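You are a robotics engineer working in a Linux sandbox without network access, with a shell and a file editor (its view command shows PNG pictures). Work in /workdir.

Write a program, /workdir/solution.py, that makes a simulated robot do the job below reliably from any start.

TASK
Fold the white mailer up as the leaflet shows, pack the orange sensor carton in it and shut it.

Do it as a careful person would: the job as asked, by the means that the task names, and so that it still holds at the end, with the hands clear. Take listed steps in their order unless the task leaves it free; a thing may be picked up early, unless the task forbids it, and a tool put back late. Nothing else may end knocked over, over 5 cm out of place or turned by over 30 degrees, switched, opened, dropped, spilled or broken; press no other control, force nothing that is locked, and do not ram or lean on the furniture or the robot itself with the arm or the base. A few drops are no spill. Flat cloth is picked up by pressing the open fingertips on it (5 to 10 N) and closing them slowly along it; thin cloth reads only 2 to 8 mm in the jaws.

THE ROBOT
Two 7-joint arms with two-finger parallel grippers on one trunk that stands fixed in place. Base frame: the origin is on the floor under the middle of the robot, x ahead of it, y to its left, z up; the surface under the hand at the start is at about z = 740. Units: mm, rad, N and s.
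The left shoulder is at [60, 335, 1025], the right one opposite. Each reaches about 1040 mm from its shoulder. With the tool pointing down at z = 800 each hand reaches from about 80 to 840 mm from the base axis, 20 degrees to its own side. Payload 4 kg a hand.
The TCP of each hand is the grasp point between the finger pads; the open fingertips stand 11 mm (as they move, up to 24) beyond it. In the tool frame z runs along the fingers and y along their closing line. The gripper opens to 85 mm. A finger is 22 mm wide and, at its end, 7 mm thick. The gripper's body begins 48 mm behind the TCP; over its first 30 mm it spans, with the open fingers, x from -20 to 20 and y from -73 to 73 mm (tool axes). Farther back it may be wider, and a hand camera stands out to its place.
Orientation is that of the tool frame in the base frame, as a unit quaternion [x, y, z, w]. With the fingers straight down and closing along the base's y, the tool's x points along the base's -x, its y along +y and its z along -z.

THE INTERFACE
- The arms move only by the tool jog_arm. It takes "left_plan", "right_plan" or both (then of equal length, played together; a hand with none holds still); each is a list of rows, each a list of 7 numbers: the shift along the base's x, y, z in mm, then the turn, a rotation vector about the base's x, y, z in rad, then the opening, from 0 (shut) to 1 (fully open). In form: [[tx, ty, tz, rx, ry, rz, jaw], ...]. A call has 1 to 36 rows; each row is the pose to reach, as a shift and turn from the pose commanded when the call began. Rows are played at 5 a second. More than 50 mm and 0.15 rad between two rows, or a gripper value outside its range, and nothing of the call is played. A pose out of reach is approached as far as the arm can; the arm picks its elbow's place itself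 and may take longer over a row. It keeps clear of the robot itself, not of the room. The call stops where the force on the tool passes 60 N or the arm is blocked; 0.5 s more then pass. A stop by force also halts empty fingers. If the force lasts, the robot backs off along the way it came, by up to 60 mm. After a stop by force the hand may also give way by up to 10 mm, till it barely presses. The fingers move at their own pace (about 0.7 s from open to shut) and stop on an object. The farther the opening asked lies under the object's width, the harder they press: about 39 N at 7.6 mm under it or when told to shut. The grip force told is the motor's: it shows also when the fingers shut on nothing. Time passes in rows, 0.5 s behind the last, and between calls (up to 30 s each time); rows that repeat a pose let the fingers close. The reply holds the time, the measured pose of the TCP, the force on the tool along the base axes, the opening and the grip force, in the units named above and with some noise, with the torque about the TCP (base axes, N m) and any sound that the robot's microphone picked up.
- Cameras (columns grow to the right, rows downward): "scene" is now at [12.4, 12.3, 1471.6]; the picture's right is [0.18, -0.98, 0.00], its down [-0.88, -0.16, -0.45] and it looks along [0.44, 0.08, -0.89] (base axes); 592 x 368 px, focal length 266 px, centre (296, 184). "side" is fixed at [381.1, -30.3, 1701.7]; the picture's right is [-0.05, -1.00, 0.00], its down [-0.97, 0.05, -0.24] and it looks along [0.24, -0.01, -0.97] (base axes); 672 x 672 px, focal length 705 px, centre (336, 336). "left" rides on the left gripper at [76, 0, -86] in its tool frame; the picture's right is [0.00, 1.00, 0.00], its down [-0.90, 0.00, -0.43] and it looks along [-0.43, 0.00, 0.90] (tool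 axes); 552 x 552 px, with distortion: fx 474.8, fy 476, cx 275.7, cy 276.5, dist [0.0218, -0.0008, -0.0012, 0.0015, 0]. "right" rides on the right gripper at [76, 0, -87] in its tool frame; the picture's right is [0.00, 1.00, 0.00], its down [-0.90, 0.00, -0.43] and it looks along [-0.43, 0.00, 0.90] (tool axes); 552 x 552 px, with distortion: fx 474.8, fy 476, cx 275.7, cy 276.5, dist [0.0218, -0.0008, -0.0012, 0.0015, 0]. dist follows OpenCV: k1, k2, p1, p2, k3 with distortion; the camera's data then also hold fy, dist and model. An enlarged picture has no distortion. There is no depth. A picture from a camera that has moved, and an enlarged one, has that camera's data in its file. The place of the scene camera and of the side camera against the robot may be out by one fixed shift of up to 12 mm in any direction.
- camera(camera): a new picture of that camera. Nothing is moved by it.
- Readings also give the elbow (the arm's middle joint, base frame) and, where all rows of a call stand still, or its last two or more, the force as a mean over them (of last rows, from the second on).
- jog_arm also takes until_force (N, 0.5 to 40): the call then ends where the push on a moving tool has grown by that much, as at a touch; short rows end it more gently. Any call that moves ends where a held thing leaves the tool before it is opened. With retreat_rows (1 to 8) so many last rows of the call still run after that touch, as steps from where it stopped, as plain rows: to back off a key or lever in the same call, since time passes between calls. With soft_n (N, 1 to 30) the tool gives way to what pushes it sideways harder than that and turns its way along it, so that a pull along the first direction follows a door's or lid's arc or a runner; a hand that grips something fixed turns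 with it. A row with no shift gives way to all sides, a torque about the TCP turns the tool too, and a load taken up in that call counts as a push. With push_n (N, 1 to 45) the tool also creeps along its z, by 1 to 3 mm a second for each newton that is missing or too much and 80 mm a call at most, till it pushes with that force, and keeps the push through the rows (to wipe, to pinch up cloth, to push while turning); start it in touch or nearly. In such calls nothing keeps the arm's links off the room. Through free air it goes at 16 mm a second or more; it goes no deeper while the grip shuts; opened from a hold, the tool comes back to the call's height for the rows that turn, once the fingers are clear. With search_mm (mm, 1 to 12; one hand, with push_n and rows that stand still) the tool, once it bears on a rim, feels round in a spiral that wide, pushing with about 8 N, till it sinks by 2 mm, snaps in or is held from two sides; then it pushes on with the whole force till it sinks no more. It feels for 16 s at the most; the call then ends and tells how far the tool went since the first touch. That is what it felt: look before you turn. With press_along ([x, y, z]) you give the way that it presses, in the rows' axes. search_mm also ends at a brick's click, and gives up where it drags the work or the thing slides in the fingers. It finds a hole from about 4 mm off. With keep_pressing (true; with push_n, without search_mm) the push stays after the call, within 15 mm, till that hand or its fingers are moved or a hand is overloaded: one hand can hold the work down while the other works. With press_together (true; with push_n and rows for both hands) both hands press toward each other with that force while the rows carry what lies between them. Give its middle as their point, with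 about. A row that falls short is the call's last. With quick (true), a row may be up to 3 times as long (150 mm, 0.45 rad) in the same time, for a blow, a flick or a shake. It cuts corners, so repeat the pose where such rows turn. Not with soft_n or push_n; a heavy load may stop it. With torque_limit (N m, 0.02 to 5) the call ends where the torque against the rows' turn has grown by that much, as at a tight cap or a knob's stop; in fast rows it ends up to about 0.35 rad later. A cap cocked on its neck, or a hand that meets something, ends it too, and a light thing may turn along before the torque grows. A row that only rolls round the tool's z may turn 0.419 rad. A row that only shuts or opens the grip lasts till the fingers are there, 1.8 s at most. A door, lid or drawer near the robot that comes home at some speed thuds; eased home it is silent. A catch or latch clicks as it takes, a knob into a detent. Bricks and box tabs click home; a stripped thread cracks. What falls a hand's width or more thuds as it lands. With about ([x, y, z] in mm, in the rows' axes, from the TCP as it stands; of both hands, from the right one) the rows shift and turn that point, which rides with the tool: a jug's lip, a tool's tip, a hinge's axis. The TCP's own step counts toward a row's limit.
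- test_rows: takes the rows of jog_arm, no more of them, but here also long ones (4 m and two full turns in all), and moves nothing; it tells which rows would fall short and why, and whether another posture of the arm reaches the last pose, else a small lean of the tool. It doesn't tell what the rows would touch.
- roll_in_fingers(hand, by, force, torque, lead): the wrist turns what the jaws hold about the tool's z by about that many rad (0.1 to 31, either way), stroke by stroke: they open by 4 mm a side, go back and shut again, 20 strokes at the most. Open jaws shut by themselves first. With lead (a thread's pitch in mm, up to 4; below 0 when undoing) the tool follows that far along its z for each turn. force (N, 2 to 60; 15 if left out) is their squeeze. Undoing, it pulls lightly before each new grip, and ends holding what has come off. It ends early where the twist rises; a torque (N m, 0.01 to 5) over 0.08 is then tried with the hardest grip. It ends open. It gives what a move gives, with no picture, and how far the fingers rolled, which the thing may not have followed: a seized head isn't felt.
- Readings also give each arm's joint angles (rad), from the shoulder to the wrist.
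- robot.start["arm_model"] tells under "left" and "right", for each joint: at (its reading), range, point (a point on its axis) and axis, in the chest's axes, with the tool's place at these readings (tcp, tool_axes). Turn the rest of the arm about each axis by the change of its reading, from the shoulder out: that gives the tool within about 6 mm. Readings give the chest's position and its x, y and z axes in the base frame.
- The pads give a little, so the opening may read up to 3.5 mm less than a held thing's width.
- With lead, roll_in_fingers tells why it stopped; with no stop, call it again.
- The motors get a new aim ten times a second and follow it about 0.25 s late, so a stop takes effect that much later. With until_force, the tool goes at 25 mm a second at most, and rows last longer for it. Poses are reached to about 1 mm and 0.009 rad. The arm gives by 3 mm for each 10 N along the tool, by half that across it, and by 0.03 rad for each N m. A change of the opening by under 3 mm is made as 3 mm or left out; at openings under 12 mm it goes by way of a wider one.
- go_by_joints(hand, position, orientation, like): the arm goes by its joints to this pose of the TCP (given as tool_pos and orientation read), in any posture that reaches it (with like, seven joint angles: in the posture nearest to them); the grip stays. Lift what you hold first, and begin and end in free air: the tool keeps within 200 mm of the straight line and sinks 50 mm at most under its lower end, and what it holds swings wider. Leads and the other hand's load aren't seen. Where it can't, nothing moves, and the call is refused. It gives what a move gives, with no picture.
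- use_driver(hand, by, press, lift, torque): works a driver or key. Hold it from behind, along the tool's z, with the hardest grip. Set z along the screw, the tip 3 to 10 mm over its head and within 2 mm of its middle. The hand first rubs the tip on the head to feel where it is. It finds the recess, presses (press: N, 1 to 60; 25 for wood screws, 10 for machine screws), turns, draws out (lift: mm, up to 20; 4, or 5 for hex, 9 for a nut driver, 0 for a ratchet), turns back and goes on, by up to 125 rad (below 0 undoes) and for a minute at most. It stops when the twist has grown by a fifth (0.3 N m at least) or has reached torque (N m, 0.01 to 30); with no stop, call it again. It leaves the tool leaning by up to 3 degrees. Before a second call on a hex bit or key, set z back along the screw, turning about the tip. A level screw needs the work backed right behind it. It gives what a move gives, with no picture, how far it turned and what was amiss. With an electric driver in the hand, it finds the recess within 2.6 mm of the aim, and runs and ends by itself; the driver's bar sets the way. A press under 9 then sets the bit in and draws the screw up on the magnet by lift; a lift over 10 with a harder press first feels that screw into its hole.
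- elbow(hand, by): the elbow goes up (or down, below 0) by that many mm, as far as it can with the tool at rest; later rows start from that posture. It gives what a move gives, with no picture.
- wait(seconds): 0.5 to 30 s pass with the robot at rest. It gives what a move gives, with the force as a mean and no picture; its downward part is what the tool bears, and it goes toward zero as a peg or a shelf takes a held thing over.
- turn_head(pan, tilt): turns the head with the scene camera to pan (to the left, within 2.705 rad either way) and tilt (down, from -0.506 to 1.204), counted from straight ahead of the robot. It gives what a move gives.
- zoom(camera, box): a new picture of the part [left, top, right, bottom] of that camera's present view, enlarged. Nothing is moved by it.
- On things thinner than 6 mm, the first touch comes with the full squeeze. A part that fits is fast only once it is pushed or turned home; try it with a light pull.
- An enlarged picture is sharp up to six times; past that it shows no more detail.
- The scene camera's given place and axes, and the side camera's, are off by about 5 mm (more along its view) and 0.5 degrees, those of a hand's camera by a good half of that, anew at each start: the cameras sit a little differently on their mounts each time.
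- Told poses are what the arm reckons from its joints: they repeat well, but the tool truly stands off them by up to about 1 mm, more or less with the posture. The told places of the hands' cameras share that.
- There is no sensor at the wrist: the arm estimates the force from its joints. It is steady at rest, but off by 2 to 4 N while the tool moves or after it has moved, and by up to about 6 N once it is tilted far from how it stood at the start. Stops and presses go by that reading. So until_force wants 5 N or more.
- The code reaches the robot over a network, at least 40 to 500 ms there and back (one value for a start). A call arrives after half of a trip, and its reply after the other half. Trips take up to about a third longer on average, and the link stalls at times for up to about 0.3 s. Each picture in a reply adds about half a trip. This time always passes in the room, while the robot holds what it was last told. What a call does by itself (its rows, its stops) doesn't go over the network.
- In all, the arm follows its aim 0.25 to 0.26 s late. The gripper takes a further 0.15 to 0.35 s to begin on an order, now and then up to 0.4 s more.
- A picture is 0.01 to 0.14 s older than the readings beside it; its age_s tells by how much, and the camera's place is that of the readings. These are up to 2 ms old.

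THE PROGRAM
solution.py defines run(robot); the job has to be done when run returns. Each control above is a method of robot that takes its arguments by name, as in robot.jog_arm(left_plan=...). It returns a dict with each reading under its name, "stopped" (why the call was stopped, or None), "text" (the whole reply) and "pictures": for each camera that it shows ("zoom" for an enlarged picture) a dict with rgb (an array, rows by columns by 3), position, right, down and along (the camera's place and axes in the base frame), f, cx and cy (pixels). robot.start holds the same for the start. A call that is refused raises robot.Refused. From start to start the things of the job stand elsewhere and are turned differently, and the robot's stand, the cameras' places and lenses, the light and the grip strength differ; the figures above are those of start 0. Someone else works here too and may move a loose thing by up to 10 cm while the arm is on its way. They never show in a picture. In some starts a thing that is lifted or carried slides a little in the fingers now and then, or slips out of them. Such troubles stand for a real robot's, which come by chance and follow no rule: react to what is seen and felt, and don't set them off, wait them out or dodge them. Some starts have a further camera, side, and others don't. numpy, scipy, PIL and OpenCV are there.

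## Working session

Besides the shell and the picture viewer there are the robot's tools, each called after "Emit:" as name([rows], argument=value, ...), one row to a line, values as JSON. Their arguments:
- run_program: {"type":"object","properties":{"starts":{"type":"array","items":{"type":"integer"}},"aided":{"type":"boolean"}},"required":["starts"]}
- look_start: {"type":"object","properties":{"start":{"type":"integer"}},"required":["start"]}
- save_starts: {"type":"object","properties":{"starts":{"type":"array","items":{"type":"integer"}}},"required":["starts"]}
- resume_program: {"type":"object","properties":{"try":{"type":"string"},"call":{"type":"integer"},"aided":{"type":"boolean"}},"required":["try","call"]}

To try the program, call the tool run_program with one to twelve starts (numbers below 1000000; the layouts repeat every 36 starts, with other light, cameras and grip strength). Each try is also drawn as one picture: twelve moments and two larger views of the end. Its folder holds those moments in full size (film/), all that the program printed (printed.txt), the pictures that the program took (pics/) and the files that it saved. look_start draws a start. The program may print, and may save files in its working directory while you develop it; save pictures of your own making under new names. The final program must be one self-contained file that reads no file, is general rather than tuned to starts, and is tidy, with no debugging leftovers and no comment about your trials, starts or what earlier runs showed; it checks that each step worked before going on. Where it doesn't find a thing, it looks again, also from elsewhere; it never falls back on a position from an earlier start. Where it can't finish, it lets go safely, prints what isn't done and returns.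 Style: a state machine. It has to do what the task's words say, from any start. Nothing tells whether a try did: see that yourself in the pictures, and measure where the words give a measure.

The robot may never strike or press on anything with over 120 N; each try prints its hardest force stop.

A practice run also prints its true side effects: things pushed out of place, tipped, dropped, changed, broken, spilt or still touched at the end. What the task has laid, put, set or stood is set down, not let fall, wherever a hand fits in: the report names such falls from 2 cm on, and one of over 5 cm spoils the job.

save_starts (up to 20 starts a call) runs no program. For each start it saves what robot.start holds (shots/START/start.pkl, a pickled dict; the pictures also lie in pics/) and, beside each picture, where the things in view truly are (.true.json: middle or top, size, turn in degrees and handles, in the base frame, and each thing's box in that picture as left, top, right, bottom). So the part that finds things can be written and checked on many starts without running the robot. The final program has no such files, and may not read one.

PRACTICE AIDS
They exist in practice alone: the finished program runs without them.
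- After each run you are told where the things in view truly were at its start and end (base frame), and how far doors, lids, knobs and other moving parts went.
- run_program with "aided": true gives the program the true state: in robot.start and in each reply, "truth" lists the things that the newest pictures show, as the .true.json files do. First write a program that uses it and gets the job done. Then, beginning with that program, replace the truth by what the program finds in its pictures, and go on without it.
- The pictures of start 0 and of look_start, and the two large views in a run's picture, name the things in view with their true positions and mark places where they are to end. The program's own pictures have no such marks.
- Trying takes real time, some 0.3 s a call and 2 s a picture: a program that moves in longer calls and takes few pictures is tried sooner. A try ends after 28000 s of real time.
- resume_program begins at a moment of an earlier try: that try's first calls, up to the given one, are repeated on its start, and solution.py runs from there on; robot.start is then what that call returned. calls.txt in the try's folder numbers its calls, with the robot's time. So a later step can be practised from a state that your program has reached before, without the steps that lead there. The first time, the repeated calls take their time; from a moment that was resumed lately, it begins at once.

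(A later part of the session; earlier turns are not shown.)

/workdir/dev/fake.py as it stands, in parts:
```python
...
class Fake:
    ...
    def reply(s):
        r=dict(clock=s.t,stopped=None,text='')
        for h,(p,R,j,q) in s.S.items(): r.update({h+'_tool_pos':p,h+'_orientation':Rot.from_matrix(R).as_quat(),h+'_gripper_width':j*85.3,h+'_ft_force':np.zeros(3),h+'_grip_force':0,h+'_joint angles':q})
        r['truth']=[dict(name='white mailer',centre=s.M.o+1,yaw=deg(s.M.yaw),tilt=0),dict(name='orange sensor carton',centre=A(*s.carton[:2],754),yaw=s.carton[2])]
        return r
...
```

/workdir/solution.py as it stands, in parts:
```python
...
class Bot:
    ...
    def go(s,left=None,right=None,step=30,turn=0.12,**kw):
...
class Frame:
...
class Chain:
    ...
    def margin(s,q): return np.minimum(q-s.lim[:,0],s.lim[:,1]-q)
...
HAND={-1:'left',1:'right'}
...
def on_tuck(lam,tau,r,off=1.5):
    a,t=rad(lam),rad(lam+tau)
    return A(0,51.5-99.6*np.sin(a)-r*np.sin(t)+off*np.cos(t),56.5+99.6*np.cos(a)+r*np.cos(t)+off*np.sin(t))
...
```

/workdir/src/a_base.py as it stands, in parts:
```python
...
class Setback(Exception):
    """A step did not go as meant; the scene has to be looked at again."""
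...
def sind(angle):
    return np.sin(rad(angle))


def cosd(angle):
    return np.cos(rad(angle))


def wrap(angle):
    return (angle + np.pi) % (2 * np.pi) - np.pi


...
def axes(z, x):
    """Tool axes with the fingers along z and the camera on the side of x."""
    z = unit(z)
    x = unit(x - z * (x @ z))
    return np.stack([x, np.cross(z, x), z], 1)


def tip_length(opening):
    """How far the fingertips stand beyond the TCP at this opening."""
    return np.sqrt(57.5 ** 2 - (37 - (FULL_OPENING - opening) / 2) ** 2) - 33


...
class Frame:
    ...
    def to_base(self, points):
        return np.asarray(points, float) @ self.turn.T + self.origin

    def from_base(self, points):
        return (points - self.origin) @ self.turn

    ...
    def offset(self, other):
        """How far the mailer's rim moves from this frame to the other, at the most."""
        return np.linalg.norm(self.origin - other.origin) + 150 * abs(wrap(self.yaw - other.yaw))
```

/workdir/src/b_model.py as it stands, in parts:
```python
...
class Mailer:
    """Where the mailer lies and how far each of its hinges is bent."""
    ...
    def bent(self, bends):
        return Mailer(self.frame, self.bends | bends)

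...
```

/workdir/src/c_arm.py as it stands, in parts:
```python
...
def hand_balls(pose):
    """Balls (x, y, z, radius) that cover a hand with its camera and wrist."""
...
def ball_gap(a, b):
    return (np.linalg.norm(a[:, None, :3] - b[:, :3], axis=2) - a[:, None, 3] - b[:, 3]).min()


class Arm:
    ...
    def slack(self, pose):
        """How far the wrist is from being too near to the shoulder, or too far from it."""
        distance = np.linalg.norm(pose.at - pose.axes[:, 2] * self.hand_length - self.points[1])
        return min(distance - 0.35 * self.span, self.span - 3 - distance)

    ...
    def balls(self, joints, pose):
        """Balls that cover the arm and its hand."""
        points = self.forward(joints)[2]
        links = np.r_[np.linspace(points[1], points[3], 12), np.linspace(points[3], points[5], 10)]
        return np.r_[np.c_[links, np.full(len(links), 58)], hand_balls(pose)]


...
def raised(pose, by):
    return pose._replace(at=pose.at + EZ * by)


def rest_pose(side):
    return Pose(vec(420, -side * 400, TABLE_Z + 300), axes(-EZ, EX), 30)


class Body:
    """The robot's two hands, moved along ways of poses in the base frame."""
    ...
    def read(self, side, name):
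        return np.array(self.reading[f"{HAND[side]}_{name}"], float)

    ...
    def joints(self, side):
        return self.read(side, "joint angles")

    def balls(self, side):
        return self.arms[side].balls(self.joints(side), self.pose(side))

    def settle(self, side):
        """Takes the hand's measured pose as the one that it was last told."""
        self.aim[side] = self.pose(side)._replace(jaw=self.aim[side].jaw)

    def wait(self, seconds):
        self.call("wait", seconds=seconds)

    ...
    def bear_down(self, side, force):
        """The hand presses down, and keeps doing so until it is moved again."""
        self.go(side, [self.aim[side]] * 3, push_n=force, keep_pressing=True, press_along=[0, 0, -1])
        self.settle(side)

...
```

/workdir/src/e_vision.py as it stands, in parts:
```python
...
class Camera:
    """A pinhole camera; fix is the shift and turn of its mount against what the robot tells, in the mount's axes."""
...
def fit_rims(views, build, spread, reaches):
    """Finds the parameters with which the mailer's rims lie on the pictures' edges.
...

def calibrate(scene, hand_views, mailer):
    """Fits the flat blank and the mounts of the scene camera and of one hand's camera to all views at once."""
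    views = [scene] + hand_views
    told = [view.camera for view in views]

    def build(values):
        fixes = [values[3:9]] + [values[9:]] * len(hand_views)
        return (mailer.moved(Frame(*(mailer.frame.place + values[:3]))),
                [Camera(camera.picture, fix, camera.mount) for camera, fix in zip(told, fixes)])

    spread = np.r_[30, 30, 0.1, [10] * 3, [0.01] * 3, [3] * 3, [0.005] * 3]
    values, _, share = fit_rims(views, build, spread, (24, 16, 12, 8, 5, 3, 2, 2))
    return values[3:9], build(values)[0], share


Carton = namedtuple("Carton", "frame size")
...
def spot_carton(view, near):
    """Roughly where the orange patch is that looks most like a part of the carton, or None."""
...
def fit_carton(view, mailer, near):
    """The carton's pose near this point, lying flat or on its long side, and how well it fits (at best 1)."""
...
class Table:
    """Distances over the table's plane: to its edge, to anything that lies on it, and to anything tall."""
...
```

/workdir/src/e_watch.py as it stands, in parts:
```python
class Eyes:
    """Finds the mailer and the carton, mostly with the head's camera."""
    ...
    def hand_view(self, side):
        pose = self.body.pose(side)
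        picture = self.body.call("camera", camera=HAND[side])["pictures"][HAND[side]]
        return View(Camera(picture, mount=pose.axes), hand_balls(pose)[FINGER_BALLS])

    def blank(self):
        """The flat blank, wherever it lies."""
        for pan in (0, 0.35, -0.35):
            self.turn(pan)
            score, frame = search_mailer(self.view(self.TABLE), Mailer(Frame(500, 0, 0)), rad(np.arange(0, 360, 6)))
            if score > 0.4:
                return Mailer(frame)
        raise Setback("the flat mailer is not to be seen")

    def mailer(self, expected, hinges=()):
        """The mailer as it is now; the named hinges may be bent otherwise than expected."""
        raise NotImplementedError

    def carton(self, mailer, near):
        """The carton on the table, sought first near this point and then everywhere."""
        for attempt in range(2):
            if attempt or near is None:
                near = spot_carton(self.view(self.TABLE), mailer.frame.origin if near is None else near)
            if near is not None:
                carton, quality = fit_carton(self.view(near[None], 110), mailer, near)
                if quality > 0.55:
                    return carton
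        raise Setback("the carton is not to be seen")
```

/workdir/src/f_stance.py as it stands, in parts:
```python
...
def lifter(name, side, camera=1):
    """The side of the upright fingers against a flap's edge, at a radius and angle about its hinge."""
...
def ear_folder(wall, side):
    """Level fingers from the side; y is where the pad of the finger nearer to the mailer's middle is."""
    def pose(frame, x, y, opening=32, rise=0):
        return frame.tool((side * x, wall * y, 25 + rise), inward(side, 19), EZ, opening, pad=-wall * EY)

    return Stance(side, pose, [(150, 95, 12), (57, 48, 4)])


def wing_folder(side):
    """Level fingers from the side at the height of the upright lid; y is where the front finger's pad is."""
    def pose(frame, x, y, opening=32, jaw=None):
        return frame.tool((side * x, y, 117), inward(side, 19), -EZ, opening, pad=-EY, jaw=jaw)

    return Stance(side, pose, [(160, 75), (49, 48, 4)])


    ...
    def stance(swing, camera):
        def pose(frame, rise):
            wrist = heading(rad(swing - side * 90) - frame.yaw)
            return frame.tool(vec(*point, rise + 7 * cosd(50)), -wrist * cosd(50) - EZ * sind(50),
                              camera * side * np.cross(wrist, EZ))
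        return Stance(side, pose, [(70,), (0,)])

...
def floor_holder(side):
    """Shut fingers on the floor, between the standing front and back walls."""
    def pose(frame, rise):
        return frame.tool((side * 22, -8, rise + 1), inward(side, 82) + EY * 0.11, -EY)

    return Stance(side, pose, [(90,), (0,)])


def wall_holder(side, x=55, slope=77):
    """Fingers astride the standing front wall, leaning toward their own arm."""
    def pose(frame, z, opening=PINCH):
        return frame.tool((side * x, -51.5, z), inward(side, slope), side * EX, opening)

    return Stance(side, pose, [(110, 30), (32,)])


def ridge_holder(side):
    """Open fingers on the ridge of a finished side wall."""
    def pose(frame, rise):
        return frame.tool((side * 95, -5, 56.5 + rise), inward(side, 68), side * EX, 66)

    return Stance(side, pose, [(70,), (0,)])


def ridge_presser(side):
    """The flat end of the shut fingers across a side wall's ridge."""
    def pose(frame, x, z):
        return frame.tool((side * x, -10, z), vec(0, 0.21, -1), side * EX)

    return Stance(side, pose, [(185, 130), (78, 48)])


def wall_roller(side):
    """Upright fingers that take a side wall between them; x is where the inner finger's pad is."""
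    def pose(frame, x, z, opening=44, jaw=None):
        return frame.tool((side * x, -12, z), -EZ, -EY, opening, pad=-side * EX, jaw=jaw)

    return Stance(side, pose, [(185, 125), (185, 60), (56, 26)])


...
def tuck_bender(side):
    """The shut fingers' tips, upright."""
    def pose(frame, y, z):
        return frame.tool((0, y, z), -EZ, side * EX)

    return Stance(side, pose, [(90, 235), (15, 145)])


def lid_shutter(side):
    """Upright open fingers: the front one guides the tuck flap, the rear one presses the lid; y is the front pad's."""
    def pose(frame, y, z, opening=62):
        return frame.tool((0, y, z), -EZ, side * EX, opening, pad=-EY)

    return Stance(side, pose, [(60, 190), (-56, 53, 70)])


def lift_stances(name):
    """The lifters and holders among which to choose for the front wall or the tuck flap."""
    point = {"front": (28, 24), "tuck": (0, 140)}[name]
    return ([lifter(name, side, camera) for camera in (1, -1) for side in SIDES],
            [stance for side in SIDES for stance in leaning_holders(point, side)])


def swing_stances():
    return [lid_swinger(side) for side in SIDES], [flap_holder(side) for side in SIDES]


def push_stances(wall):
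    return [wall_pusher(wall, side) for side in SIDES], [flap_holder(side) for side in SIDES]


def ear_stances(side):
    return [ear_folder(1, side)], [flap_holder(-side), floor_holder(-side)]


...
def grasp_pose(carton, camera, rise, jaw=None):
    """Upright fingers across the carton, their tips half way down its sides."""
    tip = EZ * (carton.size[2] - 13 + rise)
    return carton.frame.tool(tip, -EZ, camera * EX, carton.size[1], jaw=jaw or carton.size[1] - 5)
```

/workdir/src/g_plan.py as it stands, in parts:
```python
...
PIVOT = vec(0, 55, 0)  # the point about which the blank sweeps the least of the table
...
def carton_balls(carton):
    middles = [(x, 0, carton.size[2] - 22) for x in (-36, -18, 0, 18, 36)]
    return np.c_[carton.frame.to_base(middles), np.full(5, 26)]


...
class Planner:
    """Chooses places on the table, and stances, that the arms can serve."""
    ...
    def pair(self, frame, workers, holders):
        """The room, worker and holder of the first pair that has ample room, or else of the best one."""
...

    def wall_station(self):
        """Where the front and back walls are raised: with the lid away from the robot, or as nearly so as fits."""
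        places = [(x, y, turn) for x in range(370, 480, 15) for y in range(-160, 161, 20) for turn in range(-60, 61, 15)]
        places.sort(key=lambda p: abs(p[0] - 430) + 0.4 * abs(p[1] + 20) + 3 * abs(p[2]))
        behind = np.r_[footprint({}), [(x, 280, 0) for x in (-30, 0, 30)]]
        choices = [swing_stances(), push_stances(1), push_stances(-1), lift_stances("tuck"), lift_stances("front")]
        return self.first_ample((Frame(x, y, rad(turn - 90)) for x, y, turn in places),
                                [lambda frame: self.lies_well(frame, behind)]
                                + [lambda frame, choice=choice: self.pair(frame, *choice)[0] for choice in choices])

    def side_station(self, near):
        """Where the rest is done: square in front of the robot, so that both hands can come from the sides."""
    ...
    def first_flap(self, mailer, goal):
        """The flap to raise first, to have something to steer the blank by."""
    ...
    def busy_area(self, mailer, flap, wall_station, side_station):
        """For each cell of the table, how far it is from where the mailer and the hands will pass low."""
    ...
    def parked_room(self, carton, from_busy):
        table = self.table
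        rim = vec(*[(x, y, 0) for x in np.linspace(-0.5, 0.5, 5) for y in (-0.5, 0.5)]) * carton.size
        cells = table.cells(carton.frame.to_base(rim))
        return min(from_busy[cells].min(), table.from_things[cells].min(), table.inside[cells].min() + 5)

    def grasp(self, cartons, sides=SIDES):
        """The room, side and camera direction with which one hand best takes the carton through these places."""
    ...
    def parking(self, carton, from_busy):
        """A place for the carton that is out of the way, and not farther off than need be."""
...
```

```bash
cd /workdir; cat > src/h_job.py <<'E'
# ---------------------------------------------------------------- the job

class State(Enum):
    WITHDRAW = "take the hands clear"
    SURVEY = "find the mailer and the carton"
    INSPECT = "see how the mailer stands"
    PARK = "put the carton out of the way"
    LIFT = "lift a flap"
    STEER = "slide the mailer into reach"
    SWING = "raise the back wall"
    CREASE = "crease a wall till it stands"
    FOLD_EARS = "fold the ears in"
    RAISE_SIDE = "raise a side wall"
    LOCK_SIDE = "roll a side wall over into its slot"
    PACK = "pack the carton"
    BEND_FLAPS = "bend the wings and the tuck flap"
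    SHUT = "shut the lid"


MOST_TRIES = 5
WALL = {-1: "front", 1: "back"}
LID_CHAIN = ["back", "lid", "tuck"]
WINGS = [("wing", s) for s in SIDES]


def ears(side):
    return [(f"{name} ear", side) for name in WALL.values()]


def side_chain(side):
    return [(name, side) for name in ("outer", "ridge", "inner")]


def roll(mailer, side):
    return mailer["ridge", side] + mailer["inner", side]


class Job:
    """Each state is a method. The next state is always the first whose result is not to be seen on the mailer."""

    def __init__(self, robot):
        self.body = Body(robot)
        self.eyes = Eyes(self.body)
        self.mailer = self.carton = self.planner = self.stations = self.first_flap = self.from_busy = None
        self.holder = self.carrier = self.unsure = None
        self.hands_out, self.packed = True, False
        self.tries = Counter()

    def pending(self):
        """The states that remain, each with the part that it is about."""
        if self.hands_out:
            yield State.WITHDRAW, ()
        if self.stations is None:
            yield State.SURVEY, ()
            return
        if self.unsure is not None:
            yield State.INSPECT, ()
        mailer = self.mailer
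        if self.packed and mailer["lid"] > 85:
            return
        if not self.packed and self.planner.parked_room(self.carton, self.from_busy) < 5:
            yield State.PARK, ()
        ears_in = [ear for side in SIDES for ear in ears(side) if mailer[ear] > 65]
        slack_walls = [] if ears_in else [wall for wall in (1, -1) if mailer[WALL[wall]] < 86]
        station = 0 if slack_walls else 1
        if mailer.frame.offset(self.stations[station]) > 30:
            if not self.grips():
                yield State.LIFT, (self.first_flap,)
            yield State.STEER, (station,)
        if mailer["front"] < 25:
            yield State.LIFT, ("front",)
        if mailer["back"] < 50:
            if sum(mailer[name] for name in LID_CHAIN) < 30:
                yield State.LIFT, ("tuck",)
            yield State.SWING, ()
        yield from ((State.CREASE, (wall,)) for wall in slack_walls)
        open_sides = [side for side in (RIGHT, LEFT) if mailer["outer", side] < 75 or roll(mailer, side) < 160]
        flat_sides = [side for side in open_sides if mailer["outer", side] < 30]
        yield from ((State.FOLD_EARS, (side,)) for side in flat_sides if not set(ears(side)) <= set(ears_in))
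        yield from ((State.RAISE_SIDE, (side,)) for side in flat_sides)
        yield from ((State.LOCK_SIDE, (side,)) for side in open_sides)
        if not self.packed:
            yield State.PACK, ()
        if min(mailer[wing] for wing in WINGS) < 80 or mailer["tuck"] < 35:
            yield State.BEND_FLAPS, ()
        yield State.SHUT, ()

    def enter(self, state, part):
        if state not in (State.WITHDRAW, State.INSPECT):
            self.hands_out, self.unsure = True, []
        getattr(self, state.name.lower())(*part)
        if state in (State.WITHDRAW, State.INSPECT):
            del self.tries[state, part]

    # ------------------------------------------------------------ means

    def grips(self):
        """The flaps that stand up far enough to steer the mailer by."""
        names = ["front"] + ["tuck"] * (self.mailer["back"] < 5)
        return [name for name in names if self.mailer[name] > 33]

    def room(self, carrying=False):
        """A function that tells how far balls are from the things on the table."""
        if self.planner is None:
            return lambda balls: (balls[:, 2] - balls[:, 3]).min() - TABLE_Z - 150
        cloud = self.mailer.cloud()
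        things = np.c_[cloud, np.full(len(cloud), CARTON[0] / 2 if carrying else 0)]
        if carrying:
            things = np.r_[things[cloud[:, 2] > TABLE_Z + 10], [(0, 0, 0, 0)]]
        elif not self.packed:
            things = np.r_[things, carton_balls(self.carton)]
        return lambda balls: min(ball_gap(balls, things), self.planner.table.room(balls))

    def travel(self, side, pose):
        self.body.travel({side: pose}, self.room(carrying=self.carrier == side))

    def expect(self, bends):
        """Notes hinges that are about to be bent, so that they are measured afterwards."""
        self.mailer = self.mailer.bent(bends)
        self.unsure += [name for name in bends if name not in self.unsure]

    def look(self, *hinges):
        """Measures the mailer anew, and gives the step up if it is far from where the step began."""
        before = self.mailer.frame
        self.mailer = self.eyes.mailer(self.mailer, hinges)
        if self.mailer.frame.offset(before) > 25:
            raise Setback("the mailer is no longer where it was")

    def poses(self, stance, *keys):
        return [stance.pose(self.mailer.frame, *key) for key in keys]

    def move(self, stance, *keys, step=30):
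        self.body.go(stance.side, self.poses(stance, *keys), step)

    def creep(self, stance, *keys, step=8):
        """Moves through the keys, and lets arm and fingers come to rest at each."""
        for key in keys:
            self.move(stance, key, key, step=step)

    def approach(self, stance, *key):
        self.travel(stance.side, stance.pose(self.mailer.frame, *(key or stance.keys[0])))

    def check_grip(self, side, thickness, what):
        if not -2 < self.body.width(side) - thickness < 3.5:
            raise Setback(f"the fingers don't have {what}")

    def choose(self, workers, holders):
        _, worker, holder = self.planner.pair(self.mailer.frame, workers, holders)
        if worker is None:
            raise Setback("the hands can't get at the mailer")
        return worker, holder

    def hold_down(self, holder, force):
        self.approach(holder)
        self.look()
        self.holder = holder.side
        self.move(holder, (12,), (2,), step=25)
        self.body.bear_down(holder.side, force)
        self.look()

    def hold_front_wall(self, holder, depth):
        self.approach(holder)
        self.look()
        self.holder = holder.side
        self.move(holder, (70, 30), (depth, 30), (depth, 12), (depth,), (depth,), step=20)
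        self.check_grip(holder.side, CARD, "the front wall")
        self.body.bear_down(holder.side, 22)
        self.look()

    def let_go(self, side):
        """Eases off, opens if something is between the fingers, and backs out along them."""
        body = self.body
        body.settle(side)
        way = [raised(body.aim[side], 7)]
        if CARD - 2 < body.width(side) < 12 or self.carrier == side:
            way += [way[0]._replace(jaw=min(body.width(side) + 25, FULL_OPENING))] * 3
        self.carrier = None if self.carrier == side else self.carrier
        body.go(side, way + [way[-1]._replace(at=way[-1].at - way[-1].axes[:, 2] * 80)])

    def pick_carton(self, side, camera):
        self.travel(side, grasp_pose(self.carton, camera, 70, 70))
        before, self.carton = self.carton, self.eyes.carton(self.mailer, self.carton)
        if self.carton.frame.offset(before.frame) > 30:
            raise Setback("the carton is no longer where it was")
        self.body.go(side, [grasp_pose(self.carton, camera, rise, 70) for rise in (25, 0)], 20)
        self.body.go(side, [grasp_pose(self.carton, camera, 0)] * 2)
        self.check_grip(side, self.carton.size[1], "the carton")
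        self.carrier = side
        self.body.go(side, [grasp_pose(self.carton, camera, 15)])
        self.check_grip(side, self.carton.size[1], "the carton")

    def put_carton(self, side, camera, place, floor=0):
        """Sets the carried carton down from just above its place."""
        width = place.size[1]
        self.check_grip(side, width, "the carton any more")
        self.body.go(side, [grasp_pose(place, camera, floor + 7)], 12)
        self.body.go(side, [grasp_pose(place, camera, floor)], 4)
        self.check_grip(side, width, "the carton any more")
        self.body.go(side, [grasp_pose(place, camera, rise, width + 8) for rise in (floor, floor, floor + 57)], 15)
        self.carton, self.carrier = place, None

    def drag_up(self, name, lifter):
        """Breaks a flat flap's crease: the fingers push against its edge and take it up by friction."""
        flap, body = FLAPS[name], self.body
        self.approach(lifter)
        self.move(lifter, (flap.length + 5, 0, 8))
        self.move(lifter, (flap.length + 4, 0), step=5)
        idle, depth = body.read(lifter.side, "ft_force"), 7
        for _ in range(3):
            self.move(lifter, (flap.length - depth, 0), step=5)
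            push = (body.read(lifter.side, "ft_force") - idle) @ self.mailer.frame.turn @ flap.out
            if push > 0.88 * flap.push:
                break
            depth += min(6, (flap.push - push) * 0.6)
        self.expect({name: 45})
        arc = [(flap.length - depth * np.interp(angle, (30, 60, 90), (1, 0.5, 0.35)), angle) for angle in range(5, 91, 5)]
        self.move(lifter, *arc, step=6)
        self.move(lifter, (flap.length + 15, 90), step=8)

    def fold_ear(self, wall, side):
        folder, ear = ear_folder(wall, side), (f"{WALL[wall]} ear", side)
        self.approach(folder, 150, 96, 12, 30)
        self.move(folder, (150, 96, 12), (114, 96), (114, 80), step=20)
        self.expect({ear: 90, WALL[wall]: self.mailer[WALL[wall]]})
        self.move(folder, (114, 50), (110, 36), (100, 29), (85, 26), step=8)
        self.move(folder, (74, 27, 27), (62, 33, 21), step=6)
        self.move(folder, (57, 42, 11), (57, 48, 4), (57, 48, 4), step=6)
        self.move(folder, (57, 40, 13), (60, 33, 20), (72, 27, 27), (90, 26), (150, 26), step=8)

    def pinch_wing(self, side):
        """Sweeps a wing round and pinches it flat against the lid, which the hand then holds."""
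        folder = wing_folder(side)
        self.approach(folder)
        self.move(folder, (106, 75), step=20)
        self.expect({("wing", side): 103, "lid": 0})
        self.move(folder, (106, 50), (102, 36), (92, 29), (77, 26), step=8)
        self.move(folder, (66, 27, 27), (54, 33, 21), step=6)
        self.move(folder, (49, 42, 11), (49, 48, 4), (49, 48, 4), step=6)
        self.check_grip(side, 2 * CARD + 1, "the wing and the lid")

    def free_wing(self, side):
        self.move(wing_folder(side), (49, 40, 15), (52, 33, 23), (64, 27, 30), (82, 26, 34), (150, 26, 34), step=12)

    # ------------------------------------------------------------ states

    def withdraw(self):
        body = self.body
        if self.carrier is not None:
            body.settle(self.carrier)
            aim = body.aim[self.carrier]
            body.go(self.carrier, [raised(aim, TABLE_Z + 30 - aim.at[2])], 8, until_force=8)
        for side in sorted(SIDES, key=lambda s: s == self.holder):
            if self.planner and (side == self.carrier or self.room()(hand_balls(body.pose(side))) < 12):
                self.let_go(side)
        self.holder = None
        body.travel({side: rest_pose(side) for side in SIDES}, self.room())
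        self.hands_out = False

    def survey(self):
        body, eyes = self.body, self.eyes
        self.planner = None
        self.mailer = eyes.blank()
        self.carton = eyes.carton(self.mailer, None)
        self.planner = Planner(body.arms, Table(eyes.view(eyes.TABLE), self.mailer, self.carton))
        side, poses = self.planner.viewpoints(self.mailer)
        hand_views = []
        for pose in poses:
            self.travel(side, pose)
            hand_views.append(eyes.hand_view(side))
        self.withdraw()
        self.mailer = eyes.calibrate(self.mailer, hand_views)
        self.carton = eyes.carton(self.mailer, self.carton)
        self.planner = planner = Planner(body.arms, Table(eyes.view(eyes.TABLE), self.mailer, self.carton))
        first = planner.wall_station()
        second = planner.side_station(first)
        self.first_flap = planner.first_flap(self.mailer, first)
        self.from_busy = planner.busy_area(self.mailer, self.first_flap, first, second)
        self.stations = first, second

    def inspect(self):
        self.mailer = self.eyes.mailer(self.mailer, self.unsure)
        if not self.packed:
            self.carton = self.eyes.carton(self.mailer, self.carton)
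            inside = np.abs(self.mailer.frame.from_base(self.carton.frame.origin)[:2]) < (40, 25)
            self.packed = inside.all() and all(roll(self.mailer, side) > 160 for side in SIDES)
        self.unsure = None

    def park(self):
        place = self.planner.parking(self.carton, self.from_busy)
        _, side, camera = self.planner.grasp([self.carton, place])
        self.pick_carton(side, camera)
        self.travel(side, grasp_pose(place, camera, 15))
        self.put_carton(side, camera, place)

    def lift(self, name):
        worker, holder = self.choose(*lift_stances(name))
        self.hold_down(holder, 32)
        self.drag_up(name, worker)

    def steer(self, station):
        carton = None if self.packed else self.carton
        steering = self.planner.steering(self.mailer, self.grips(), self.stations[station], carton)
        if steering is None:
            raise Setback("no hand can steer the mailer")
        name, pincher, frames = steering
        length, bend = FLAPS[name].length, self.mailer[name]
        edge = length * cosd(bend)

        def astride(z):
            return edge / 2 + 2, z, edge + 30

        def closing(angle):
            opening = 22 * cosd(angle) / sind(angle) + PINCH
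            return length * cosd(angle) + CARD / 2 - opening / 2, length * sind(angle) - 22, opening

        self.approach(pincher, *astride(85))
        self.look()
        self.expect({name: max(bend, 52)})
        self.move(pincher, astride(closing(bend)[1]), step=20)
        self.creep(pincher, *[closing(angle) for angle in np.arange(bend, 80, 14)], (0, length - 22))
        self.check_grip(pincher.side, CARD, "the flap")
        self.body.go(pincher.side, [pincher.pose(frame, 0, length - 22) for frame in frames[1:]], 20)
        self.mailer = self.mailer.moved(frames[-1])
        self.move(pincher, *[astride(length - 22)] * 3, astride(85))

    def swing(self):
        swinger, holder = self.choose(*swing_stances())
        self.hold_down(holder, 30)
        start = max(self.mailer["back"], 0)
        self.approach(swinger, start, 70, 85, 18)
        self.move(swinger, (start, 70, 40, 18), (start, 70, 18, 18), (start, 20, 18, -8), (start, 10, 18, -2),
                  (start,), (start,), step=10)
        self.check_grip(swinger.side, CARD, "the tuck flap")
        self.expect({"back": 78, "lid": 9, "tuck": -3, "front": self.mailer["front"]})
        self.move(swinger, *[(angle,) for angle in range(5, 156, 5) if angle > start], step=14)
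        self.body.wait(6)
        self.move(swinger, (140,), (125,), (110,), (95,), (85,))
        self.move(swinger, *[(85, 50)] * 3, (85, 50, 70))

    def crease(self, wall):
        """Card springs back, so a wall is folded far over and held there."""
        def on_wall(angle):
            return 51.5 + 44 * cosd(angle) + 1.5 * sind(angle), 1.5 + 44 * sind(angle) - 1.5 * cosd(angle)

        pusher, holder = self.choose(*push_stances(wall))
        self.hold_down(holder, 30)
        outside = (wall * self.mailer.frame.from_base(self.mailer.cloud())[:, 1]).max() + 40
        high, farthest = pusher.keys[0][1], 160 + 2 * self.tries[State.CREASE, (wall,)]
        self.approach(pusher, outside, high)
        self.move(pusher, (outside, 34))
        self.expect({name: self.mailer[name] for name in ["front"] + LID_CHAIN})
        self.expect({WALL[wall]: 91} | {(f"{WALL[wall]} ear", side): -20 for side in SIDES})
        self.move(pusher, (75, 38), *map(on_wall, (90, 105, 120, 135)), step=10)
        self.move(pusher, *map(on_wall, (145, 152, 157, farthest)), step=3)
        self.body.wait(11)
        self.move(pusher, *map(on_wall, (150, 135, 120, 105, 90)), step=15)
        self.move(pusher, (outside, 45), (outside, high))

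    def fold_ears(self, side):
        _, holder = self.choose(*ear_stances(side))
        self.hold_down(holder, 25)
        for wall in WALL:
            if self.mailer[f"{WALL[wall]} ear", side] < 65:
                self.fold_ear(wall, side)

    def raise_side(self, side):
        def on_arc(angle, opening=PINCH, depth=20, out=0):
            return 59.5 * cosd(angle) - 58.5 + out, 1.5 + 59.5 * sind(angle) + depth, opening

        name = ("inner", side)
        self.hold_down(floor_holder(-side), 28)
        if roll(self.mailer, side) < 25:
            self.drag_up(name, lifter(name, side))
        fingers, start = pincher(name, side, -side, vec(0, -12, 0)), max(self.mailer["outer", side], 0)
        self.approach(fingers, *on_arc(start, 78, 85, 27))
        self.move(fingers, on_arc(start, 78, 45, 27), on_arc(start, 78, 9, 27), on_arc(start, 50, 12, 11),
                  on_arc(start, 24, 20, -8), on_arc(start, 10, 20, -3), *[on_arc(start, PINCH, 20, -0.5)] * 2, step=10)
        self.check_grip(side, CARD, "the side wall")
        self.expect({("outer", side): 46, ("ridge", side): 0, name: 27})
        self.move(fingers, *[on_arc(angle) for angle in range(10, 91, 10) if angle > start], step=8)
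        self.body.wait(3)
        self.move(fingers, on_arc(70), on_arc(50), *[on_arc(50, 44, 20, 8)] * 3, on_arc(50, 44, 75, 8))

    def lock_side(self, side):
        presser, roller = ridge_presser(side), wall_roller(side)
        self.hold_front_wall(wall_holder(-side), 32)
        self.approach(presser)
        self.move(presser, (185, 84), (125, 84), (100, 68), (88, 67))
        self.expect(dict(zip(side_chain(side), (55, 40, 35))))
        self.creep(presser, (85, 63), (81, 58), (78, 53), (78, 48))
        self.body.wait(6)
        self.move(presser, (82, 58), (95, 70), (140, 90), (170, 130), step=12)
        self.approach(roller)
        self.move(roller, (185, 60))
        self.move(roller, (150, 62), (125, 72), (100, 78), (80, 76), (64, 68), (56, 56), (54, 42), (56, 26), step=8)
        self.expect(dict(zip(side_chain(side), (90, 92, 87))))
        self.creep(roller, (61, 22, 30), (71, 21, 20), (77, 22, 14), (80, 24, 10, 0), (86, 24, 10, 0), (86, 22, 14),
                   (86, 12, 14))
        self.move(roller, (83, 15, 14), (70, 22, 30), (70, 22, 30), (70, 90, 30))
        self.approach(presser, 82, 95)
        self.move(presser, (82, 64))
        self.move(presser, (82, 48), step=4)
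        self.move(presser, (82, 110))

    def pack(self):
        side = LEFT if self.mailer.frame.from_base(self.carton.frame.origin)[0] < 0 else RIGHT
        self.hold_front_wall(wall_holder(-side, 51, 58), 45)
        frame = self.mailer.frame

        def place(x, y):
            return self.carton._replace(frame=Frame(*frame.to_base((side * x, y, 0))[:2], frame.yaw))

        self.pick_carton(side, self.planner.grasp([self.carton], [side])[2])
        x, y, _ = frame.from_base(self.carton.frame.origin)
        if abs(x) < 170:
            self.body.go(side, [self.body.aim[side]._replace(at=grasp_pose(place(170, y), side, 15).at)])
        self.travel(side, grasp_pose(place(170, -45), side, 15))
        self.check_grip(side, self.carton.size[1], "the carton any more")
        self.expect({name: self.mailer[name] for name in LID_CHAIN})
        self.body.go(side, [grasp_pose(place(x, -45), side, 72) for x in (170, 10)])
        self.body.go(side, [grasp_pose(place(10, -1), side, 68)], 12)
        self.put_carton(side, side, place(10, -1), CARD)
        self.body.go(side, [grasp_pose(place(10, -50), side, rise, self.carton.size[1] + 8) for rise in (70, 100)], 15)

    def bend_flaps(self):
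        first = min(SIDES, key=lambda side: self.mailer["wing", side] > 40)
        if self.mailer["wing", first] > 40:
            self.hold_front_wall(wall_holder(-first), 32)
            self.pinch_wing(first)
            self.let_go(-first)
            self.pinch_wing(-first)
        else:
            fingers = wing_folder(first)
            self.approach(fingers, 160, 25, 54)
            self.look("lid")
            self.move(fingers, (52, 25, 54), (52, 44, 15), (52, 50), (52, 50), step=15)
            self.check_grip(first, CARD, "the lid")
            self.pinch_wing(-first)
            self.move(fingers, *[(52, 32, 40)] * 3, (150, 32, 40), step=20)
            self.pinch_wing(first)
        self.holder = first
        self.free_wing(-first)
        bender = tuck_bender(-first)
        self.approach(bender)
        self.expect({"tuck": 52})
        arc = [on_tuck(0, angle, 36)[1:] + (3.5 * cosd(min(angle, 90)), 0) for angle in (0, 15, 30, 45, 60, 75, 90, 108)]
        self.move(bender, (90, 188), arc[0])
        self.move(bender, *arc, step=6)
        self.move(bender, arc[-2], arc[-3], (25, 225), step=15)
        self.free_wing(first)

    def shut(self):
        """The tuck flap is bent well under while the lid comes down, so that it slips in behind the front wall."""
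        shutter = lid_shutter(RIGHT)
        self.hold_down(ridge_holder(LEFT), 25)
        start = self.mailer["lid"]
        way = [on_tuck(max(lid, min(start + 3 * i - 5, 58)), tuck, 28)[1:] + (3.5, 0) for i, (lid, tuck) in enumerate(
            [(-5, 20), (3, 55), (6, 70), (12, 85), (25, 98), (40, 112), (50, 122), (58, 126), (65, 124)])]
        self.approach(shutter, way[0][0], 220)
        self.move(shutter, way[0])
        self.expect({"lid": 91, "tuck": 89} | {wing: 103 for wing in WINGS})
        self.creep(shutter, *way[1:])
        self.creep(shutter, (-40, 68), (-46, 65, 65), (-54, 61, 70), (-56, 56, 70), (-56, 53, 70), step=4)
        self.body.wait(6)
        self.move(shutter, (-56, 64, 70), step=4)
        self.move(shutter, (-56, 220, 70))


def run(robot):
    job = Job(robot)
    while pending := list(job.pending()):
        state, part = pending[0]
        job.tries[state, part] += 1
        if job.tries[state, part] > MOST_TRIES:
            print("Not done:", "; ".join(dict.fromkeys(state.value for state, _ in pending)))
            return
        try:
            job.enter(state, part)
        except Setback as setback:
            print(f"Setback while trying to {state.value}: {setback}")
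    print("The carton is packed and the mailer is shut.")
E
python3 - <<'E'
def sub(f,a,b,n=1):
    s=open(f).read(); assert a in s,(f,a); open(f,'w').write(s.replace(a,b,n))
sub('/workdir/src/g_plan.py','''    def wall_station(self):''','''    def viewpoints(self, mailer):
        """The hand that has a close look at the blank, and its three poses for that."""
        middle = mailer.frame.to_base(PIVOT)
        side, poses = LEFT if middle[1] > 0 else RIGHT, []
        for camera in (-EY, EX, EY):
            choices = [Pose(middle + camera * 60 + EZ * 205 - EX * back, axes(-EZ, camera), FULL_OPENING)
                       for back in range(0, 300, 20)]
            poses.append(max(choices, key=lambda pose: min(self.arms[side].slack(pose),
                                                           self.table.room(hand_balls(pose)), 30)))
        return side, poses

    def wall_station(self):''')
sub('/workdir/src/e_watch.py','''            if score > 0.4:
                return Mailer(frame)
        raise Setback("the flat mailer is not to be seen")
''','''            if score > 0.4:
                blank = Mailer(frame)
                return fit_frame(self.view(blank.cloud(), 25), blank, (16, 12, 8, 5, 4))
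        raise Setback("the flat mailer is not to be seen")

    def calibrate(self, blank, hand_views):
        """Finds how the head's camera really sits, from the blank as this and a hand's camera show it."""
        view = self.view(blank.cloud(), 25)
        if fit_frame(view, blank, (16, 12, 8, 5, 4)).frame.offset(blank.frame) > 4:
            raise Setback("the mailer was moved while it was measured")
        fix, blank, share = fit_mounts(view, hand_views, blank)
        if share < 0.7:
            raise Setback("the cameras disagree about the mailer")
        self.fix = fix
        return blank
''')
sub('/workdir/src/e_watch.py','''    def carton(self, mailer, near):
        """The carton on the table, sought first near this point and then everywhere."""
        for attempt in range(2):
            if attempt or near is None:
                near = spot_carton(self.view(self.TABLE), mailer.frame.origin if near is None else near)
            if near is not None:
                carton, quality = fit_carton(self.view(near[None], 110), mailer, near)
                if quality > 0.55:
                    return carton
        raise Setback("the carton is not to be seen")
''','''    def carton(self, mailer, last):
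        """The carton, sought first where it was last and then everywhere."""
        known = (last or mailer).frame
        for anywhere in (False, True)[last is None:]:
            near = spot_carton(self.view(self.TABLE), known.origin) if anywhere else known.origin
            if near is None:
                continue
            carton, quality = fit_carton(self.view(near[None], 110), mailer, near)
            if quality > 0.55:
                yaw = known.yaw + wrap(2 * (carton.frame.yaw - known.yaw)) / 2
                return carton._replace(frame=Frame(*carton.frame.origin[:2], yaw))
        raise Setback("the carton is not to be seen")
''')
sub('/workdir/src/e_vision.py','def calibrate(scene, hand_views, mailer):','''def fit_frame(view, mailer, reaches):
    def build(values):
        return mailer.moved(Frame(*(mailer.frame.place + values))), [view.camera]

    return build(fit_rims([view], build, vec(30, 30, 0.1), reaches)[0])[0]


def fit_mounts(scene, hand_views, mailer):''')
E
cat > dev/tail.py <<'E'


# ================= development tail (not part of the final program)
import pickle, time as _time
np.set_printoptions(precision=1, suppress=True, linewidth=170)
NAMES = {"front wall": "front", "back wall": "back", "lid": "lid", "tuck flap": "tuck"}
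for _s, _w in HAND.items():
    NAMES |= {f"{_w} {a}": (b, _s) for a, b in (("front ear", "front ear"), ("back ear", "back ear"), ("outer wall", "outer"), ("wall top", "ridge"), ("inner wall", "inner"), ("lid wing", "wing"))}
def short(n): return n[:2] if isinstance(n, str) else "LR"[n[1] > 0] + "".join(w[0] for w in n[0].split())
def show(m, names=None):
    return "@%.0f,%.0f,%.1f " % (*m.frame.place[:2], deg(wrap(m.frame.yaw))) + " ".join(f"{short(n)}={v:.0f}" for n, v in m.bends.items() if (abs(v) > 1.5 if names is None else n in names))
class Dev:
    T = {}; log = None; job = None; fresh = []; state = ""; calls = 0; truth_looks = True
def note(*a): print(*a, file=Dev.log, flush=True)
def true_mailer():
    m = Dev.T["white mailer"]; bends = {NAMES[n]: t["now"] for n, t in Dev.T.items() if n in NAMES}
    rough = Mailer(Frame(*m["centre"][:2], rad(m["yaw"])), bends)
    return rough
def take(reply):
    t = reply.get("truth")
    if t:
        t = t.get("things", []) if isinstance(t, dict) else t
        Dev.fresh = [x["name"].replace("white mailer ", "") for x in t]
        for x in t: Dev.T[x["name"].replace("white mailer ", "")] = x
_call = Body.call
def call(self, control, **kw):
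    r = _call(self, control, **kw); take(r); Dev.calls += 1
    if control in ("jog_arm", "wait", "go_by_joints"):
        F = lambda s: HAND[s][0].upper() + "(%.0f %.0f %.0f|%.1f)" % (*self.read(s, "ft_force"), self.width(s))
        moved = [s for s in SIDES if HAND[s] + "_plan" in kw]
        j = Dev.job; tip = ""
        if j and j.mailer:
            for s in moved:
                p = self.pose(s); tip += " %s%s m%.2f/J%d" % (HAND[s][0], np.round(j.mailer.frame.from_base(p.at + p.axes[:, 2] * tip_length(p.jaw))).astype(int), self.arms[s].margin(self.joints(s)), 1 + np.minimum(self.joints(s) - self.arms[s].limits[:, 0], self.arms[s].limits[:, 1] - self.joints(s)).argmin())
        extra = [l for l in r["text"].split("\n") if l and not l.startswith(("stops so", "clock", "left_", "right_", "chest", "head", "left joints", "right joints"))]
        note(f"  {Dev.calls} {r['clock']:.0f}", F(LEFT), F(RIGHT), tip, (show(true_mailer()) + " t%.0f" % Dev.T["white mailer"]["tilt"]) if Dev.T else "", [e[:110] for e in extra] or "")
    return r
Body.call = call
def record(kind, view, **more):
    p = dict(view.camera.picture); p["rgb"] = cv2.imencode(".png", p["rgb"])[1]
    b = Dev.job.body
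    with open("looks.pkl", "ab") as f:
        pickle.dump(dict(kind=kind, pic=p, fix=Dev.job.eyes.fix, balls=np.r_[b.balls(LEFT), b.balls(RIGHT)], q={s: b.joints(s) for s in SIDES}, T=dict(Dev.T), fresh=Dev.fresh, state=Dev.state, call=Dev.calls, **more), f)
_view = Eyes.view
def view(self, points, border=0):
    Dev.view = v = _view(self, points, border); Dev.views.append(v); return v
Dev.views = []
Eyes.view = view
_mailer, _carton = Eyes.mailer, Eyes.carton
def mailer(self, expected, hinges=()):
    Dev.views = []; t0 = _time.process_time(); prior = dict(place=expected.frame.place, bends=dict(expected.bends), hinges=list(hinges))
    try:
        if Dev.truth_looks:
            self.view(expected.cloud(), 40); return true_mailer()
        m = _mailer(self, expected, hinges)
        if Dev.T:
            t = true_mailer(); bad = {short(n): round(m[n] - t[n]) for n in PANELS if abs(m[n] - t[n]) > 4}
            note("  look err %.1f,%.1f,%.1f" % (*t.frame.from_base(m.frame.origin)[:2], deg(wrap(m.frame.yaw - t.frame.yaw))), bad, "cpu %.1f" % (_time.process_time() - t0))
        else: note("  look", show(m), "cpu %.1f" % (_time.process_time() - t0))
        return m
    finally:
        for v in Dev.views: record("mailer", v, **prior)
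def carton(self, m, last):
    Dev.views = []
    try:
        try: c = _carton(self, m, last)
        except Setback:
            if not Dev.truth_looks: raise
            note("  CARTON NOT SEEN"); t = Dev.T["orange sensor carton"]; c = Carton(Frame(*t["centre"][:2], rad(t["yaw"])), CARTON)
        t = Dev.T.get("orange sensor carton", {}); note("  carton", c.frame.place[:2], round(deg(c.frame.yaw)), c.size[1], t.get("centre"), t.get("yaw"))
        return c
    finally:
        if Dev.state[:4] in ("SURV", "PARK", "PACK") or len(Dev.views) > 1 or Dev.last_state[:4] in ("PACK", "PARK"):
            for v in Dev.views: record("carton", v, place=m.frame.place, bends=dict(m.bends), last=last and last.frame.place)
Eyes.mailer, Eyes.carton = mailer, carton
Dev.last_state = ""
_init, _enter = Job.__init__, Job.enter
def init(self, robot):
    Dev.log = open("log.txt", "w"); Dev.job = self; take(robot.start); _init(self, robot)
    if robot.start["clock"] > 0: resume(self)
def resume(job):
    R = RESUME; Dev.calls = R["call"]; eyes = job.eyes; eyes.fix = np.array(R["fix"])
    eyes.wide = Camera(job.body.call("camera", camera="scene")["pictures"]["scene"]); v = eyes.view(eyes.TABLE)
    job.mailer = Mailer(Frame(*R["place"]), R["bends"]); job.carton = Carton(Frame(*R["carton"]), CARTON); job.packed = R["packed"]
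    job.planner = Planner(job.body.arms, Table(v, job.mailer, job.carton)); job.stations = [Frame(*p) for p in R["stations"]]
    job.first_flap = R["flap"]; job.from_busy = job.planner.busy_area(Mailer(job.stations[0]), job.first_flap, *job.stations); job.hands_out = False
def enter(self, state, part):
    main = state not in (State.WITHDRAW, State.INSPECT)
    if main:
        Dev.state = Dev.last_state = state.name + "".join(f" {p}" for p in part)
        if self.stations: note("RESUME", dict(call=Dev.calls, fix=self.eyes.fix.round(5).tolist(), place=self.mailer.frame.place.round(4).tolist(), bends={n: round(float(v), 1) for n, v in self.mailer.bends.items() if v}, carton=self.carton.frame.place.round(3).tolist(), packed=bool(self.packed), stations=[f.place.round(4).tolist() for f in self.stations], flap=self.first_flap))
        if STOP and Dev.state.startswith(STOP): raise SystemExit
    else: Dev.state = state.name
    note(f"== {Dev.calls} {self.body.reading['clock']:.0f}", Dev.state)
    try: _enter(self, state, part)
    except Setback as e: note("SETBACK", e); raise
    if state is State.SURVEY: note("stations", [f.place for f in self.stations], self.first_flap, self.eyes.fix * ([1] * 3 + [1000] * 3))
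    if state is State.INSPECT: note("-> ", Dev.last_state, show(self.mailer), "packed" * bool(self.packed))
Job.__init__, Job.enter = init, enter
_run = run
def run(robot):
    try: _run(robot)
    except SystemExit: pass
    print("t=%.0f" % Dev.job.body.reading["clock"], Dev.last_state, {k[0].name + str(k[1]): v for k, v in Dev.job.tries.items() if v > 1}, show(true_mailer()) if Dev.T else "")
STOP = RESUME = None
E
cat > dev/build.sh <<'E'
#!/bin/bash
# usage: build.sh [extra python lines appended after the tail]
cd /workdir; for f in src/[a-h]_*.py; do cat $f; echo; echo; done | python3 -c "
import sys,re; print(re.sub(r'\n{4,}','\n\n\n',sys.stdin.read()).rstrip())" > final.py
cat final.py dev/tail.py > solution.py; for l in "$@"; do echo "$l" >> solution.py; done; python3 -m py_compile solution.py && wc -l final.py
E
chmod +x dev/build.sh; dev/build.sh
```

```text
1742 final.py
```

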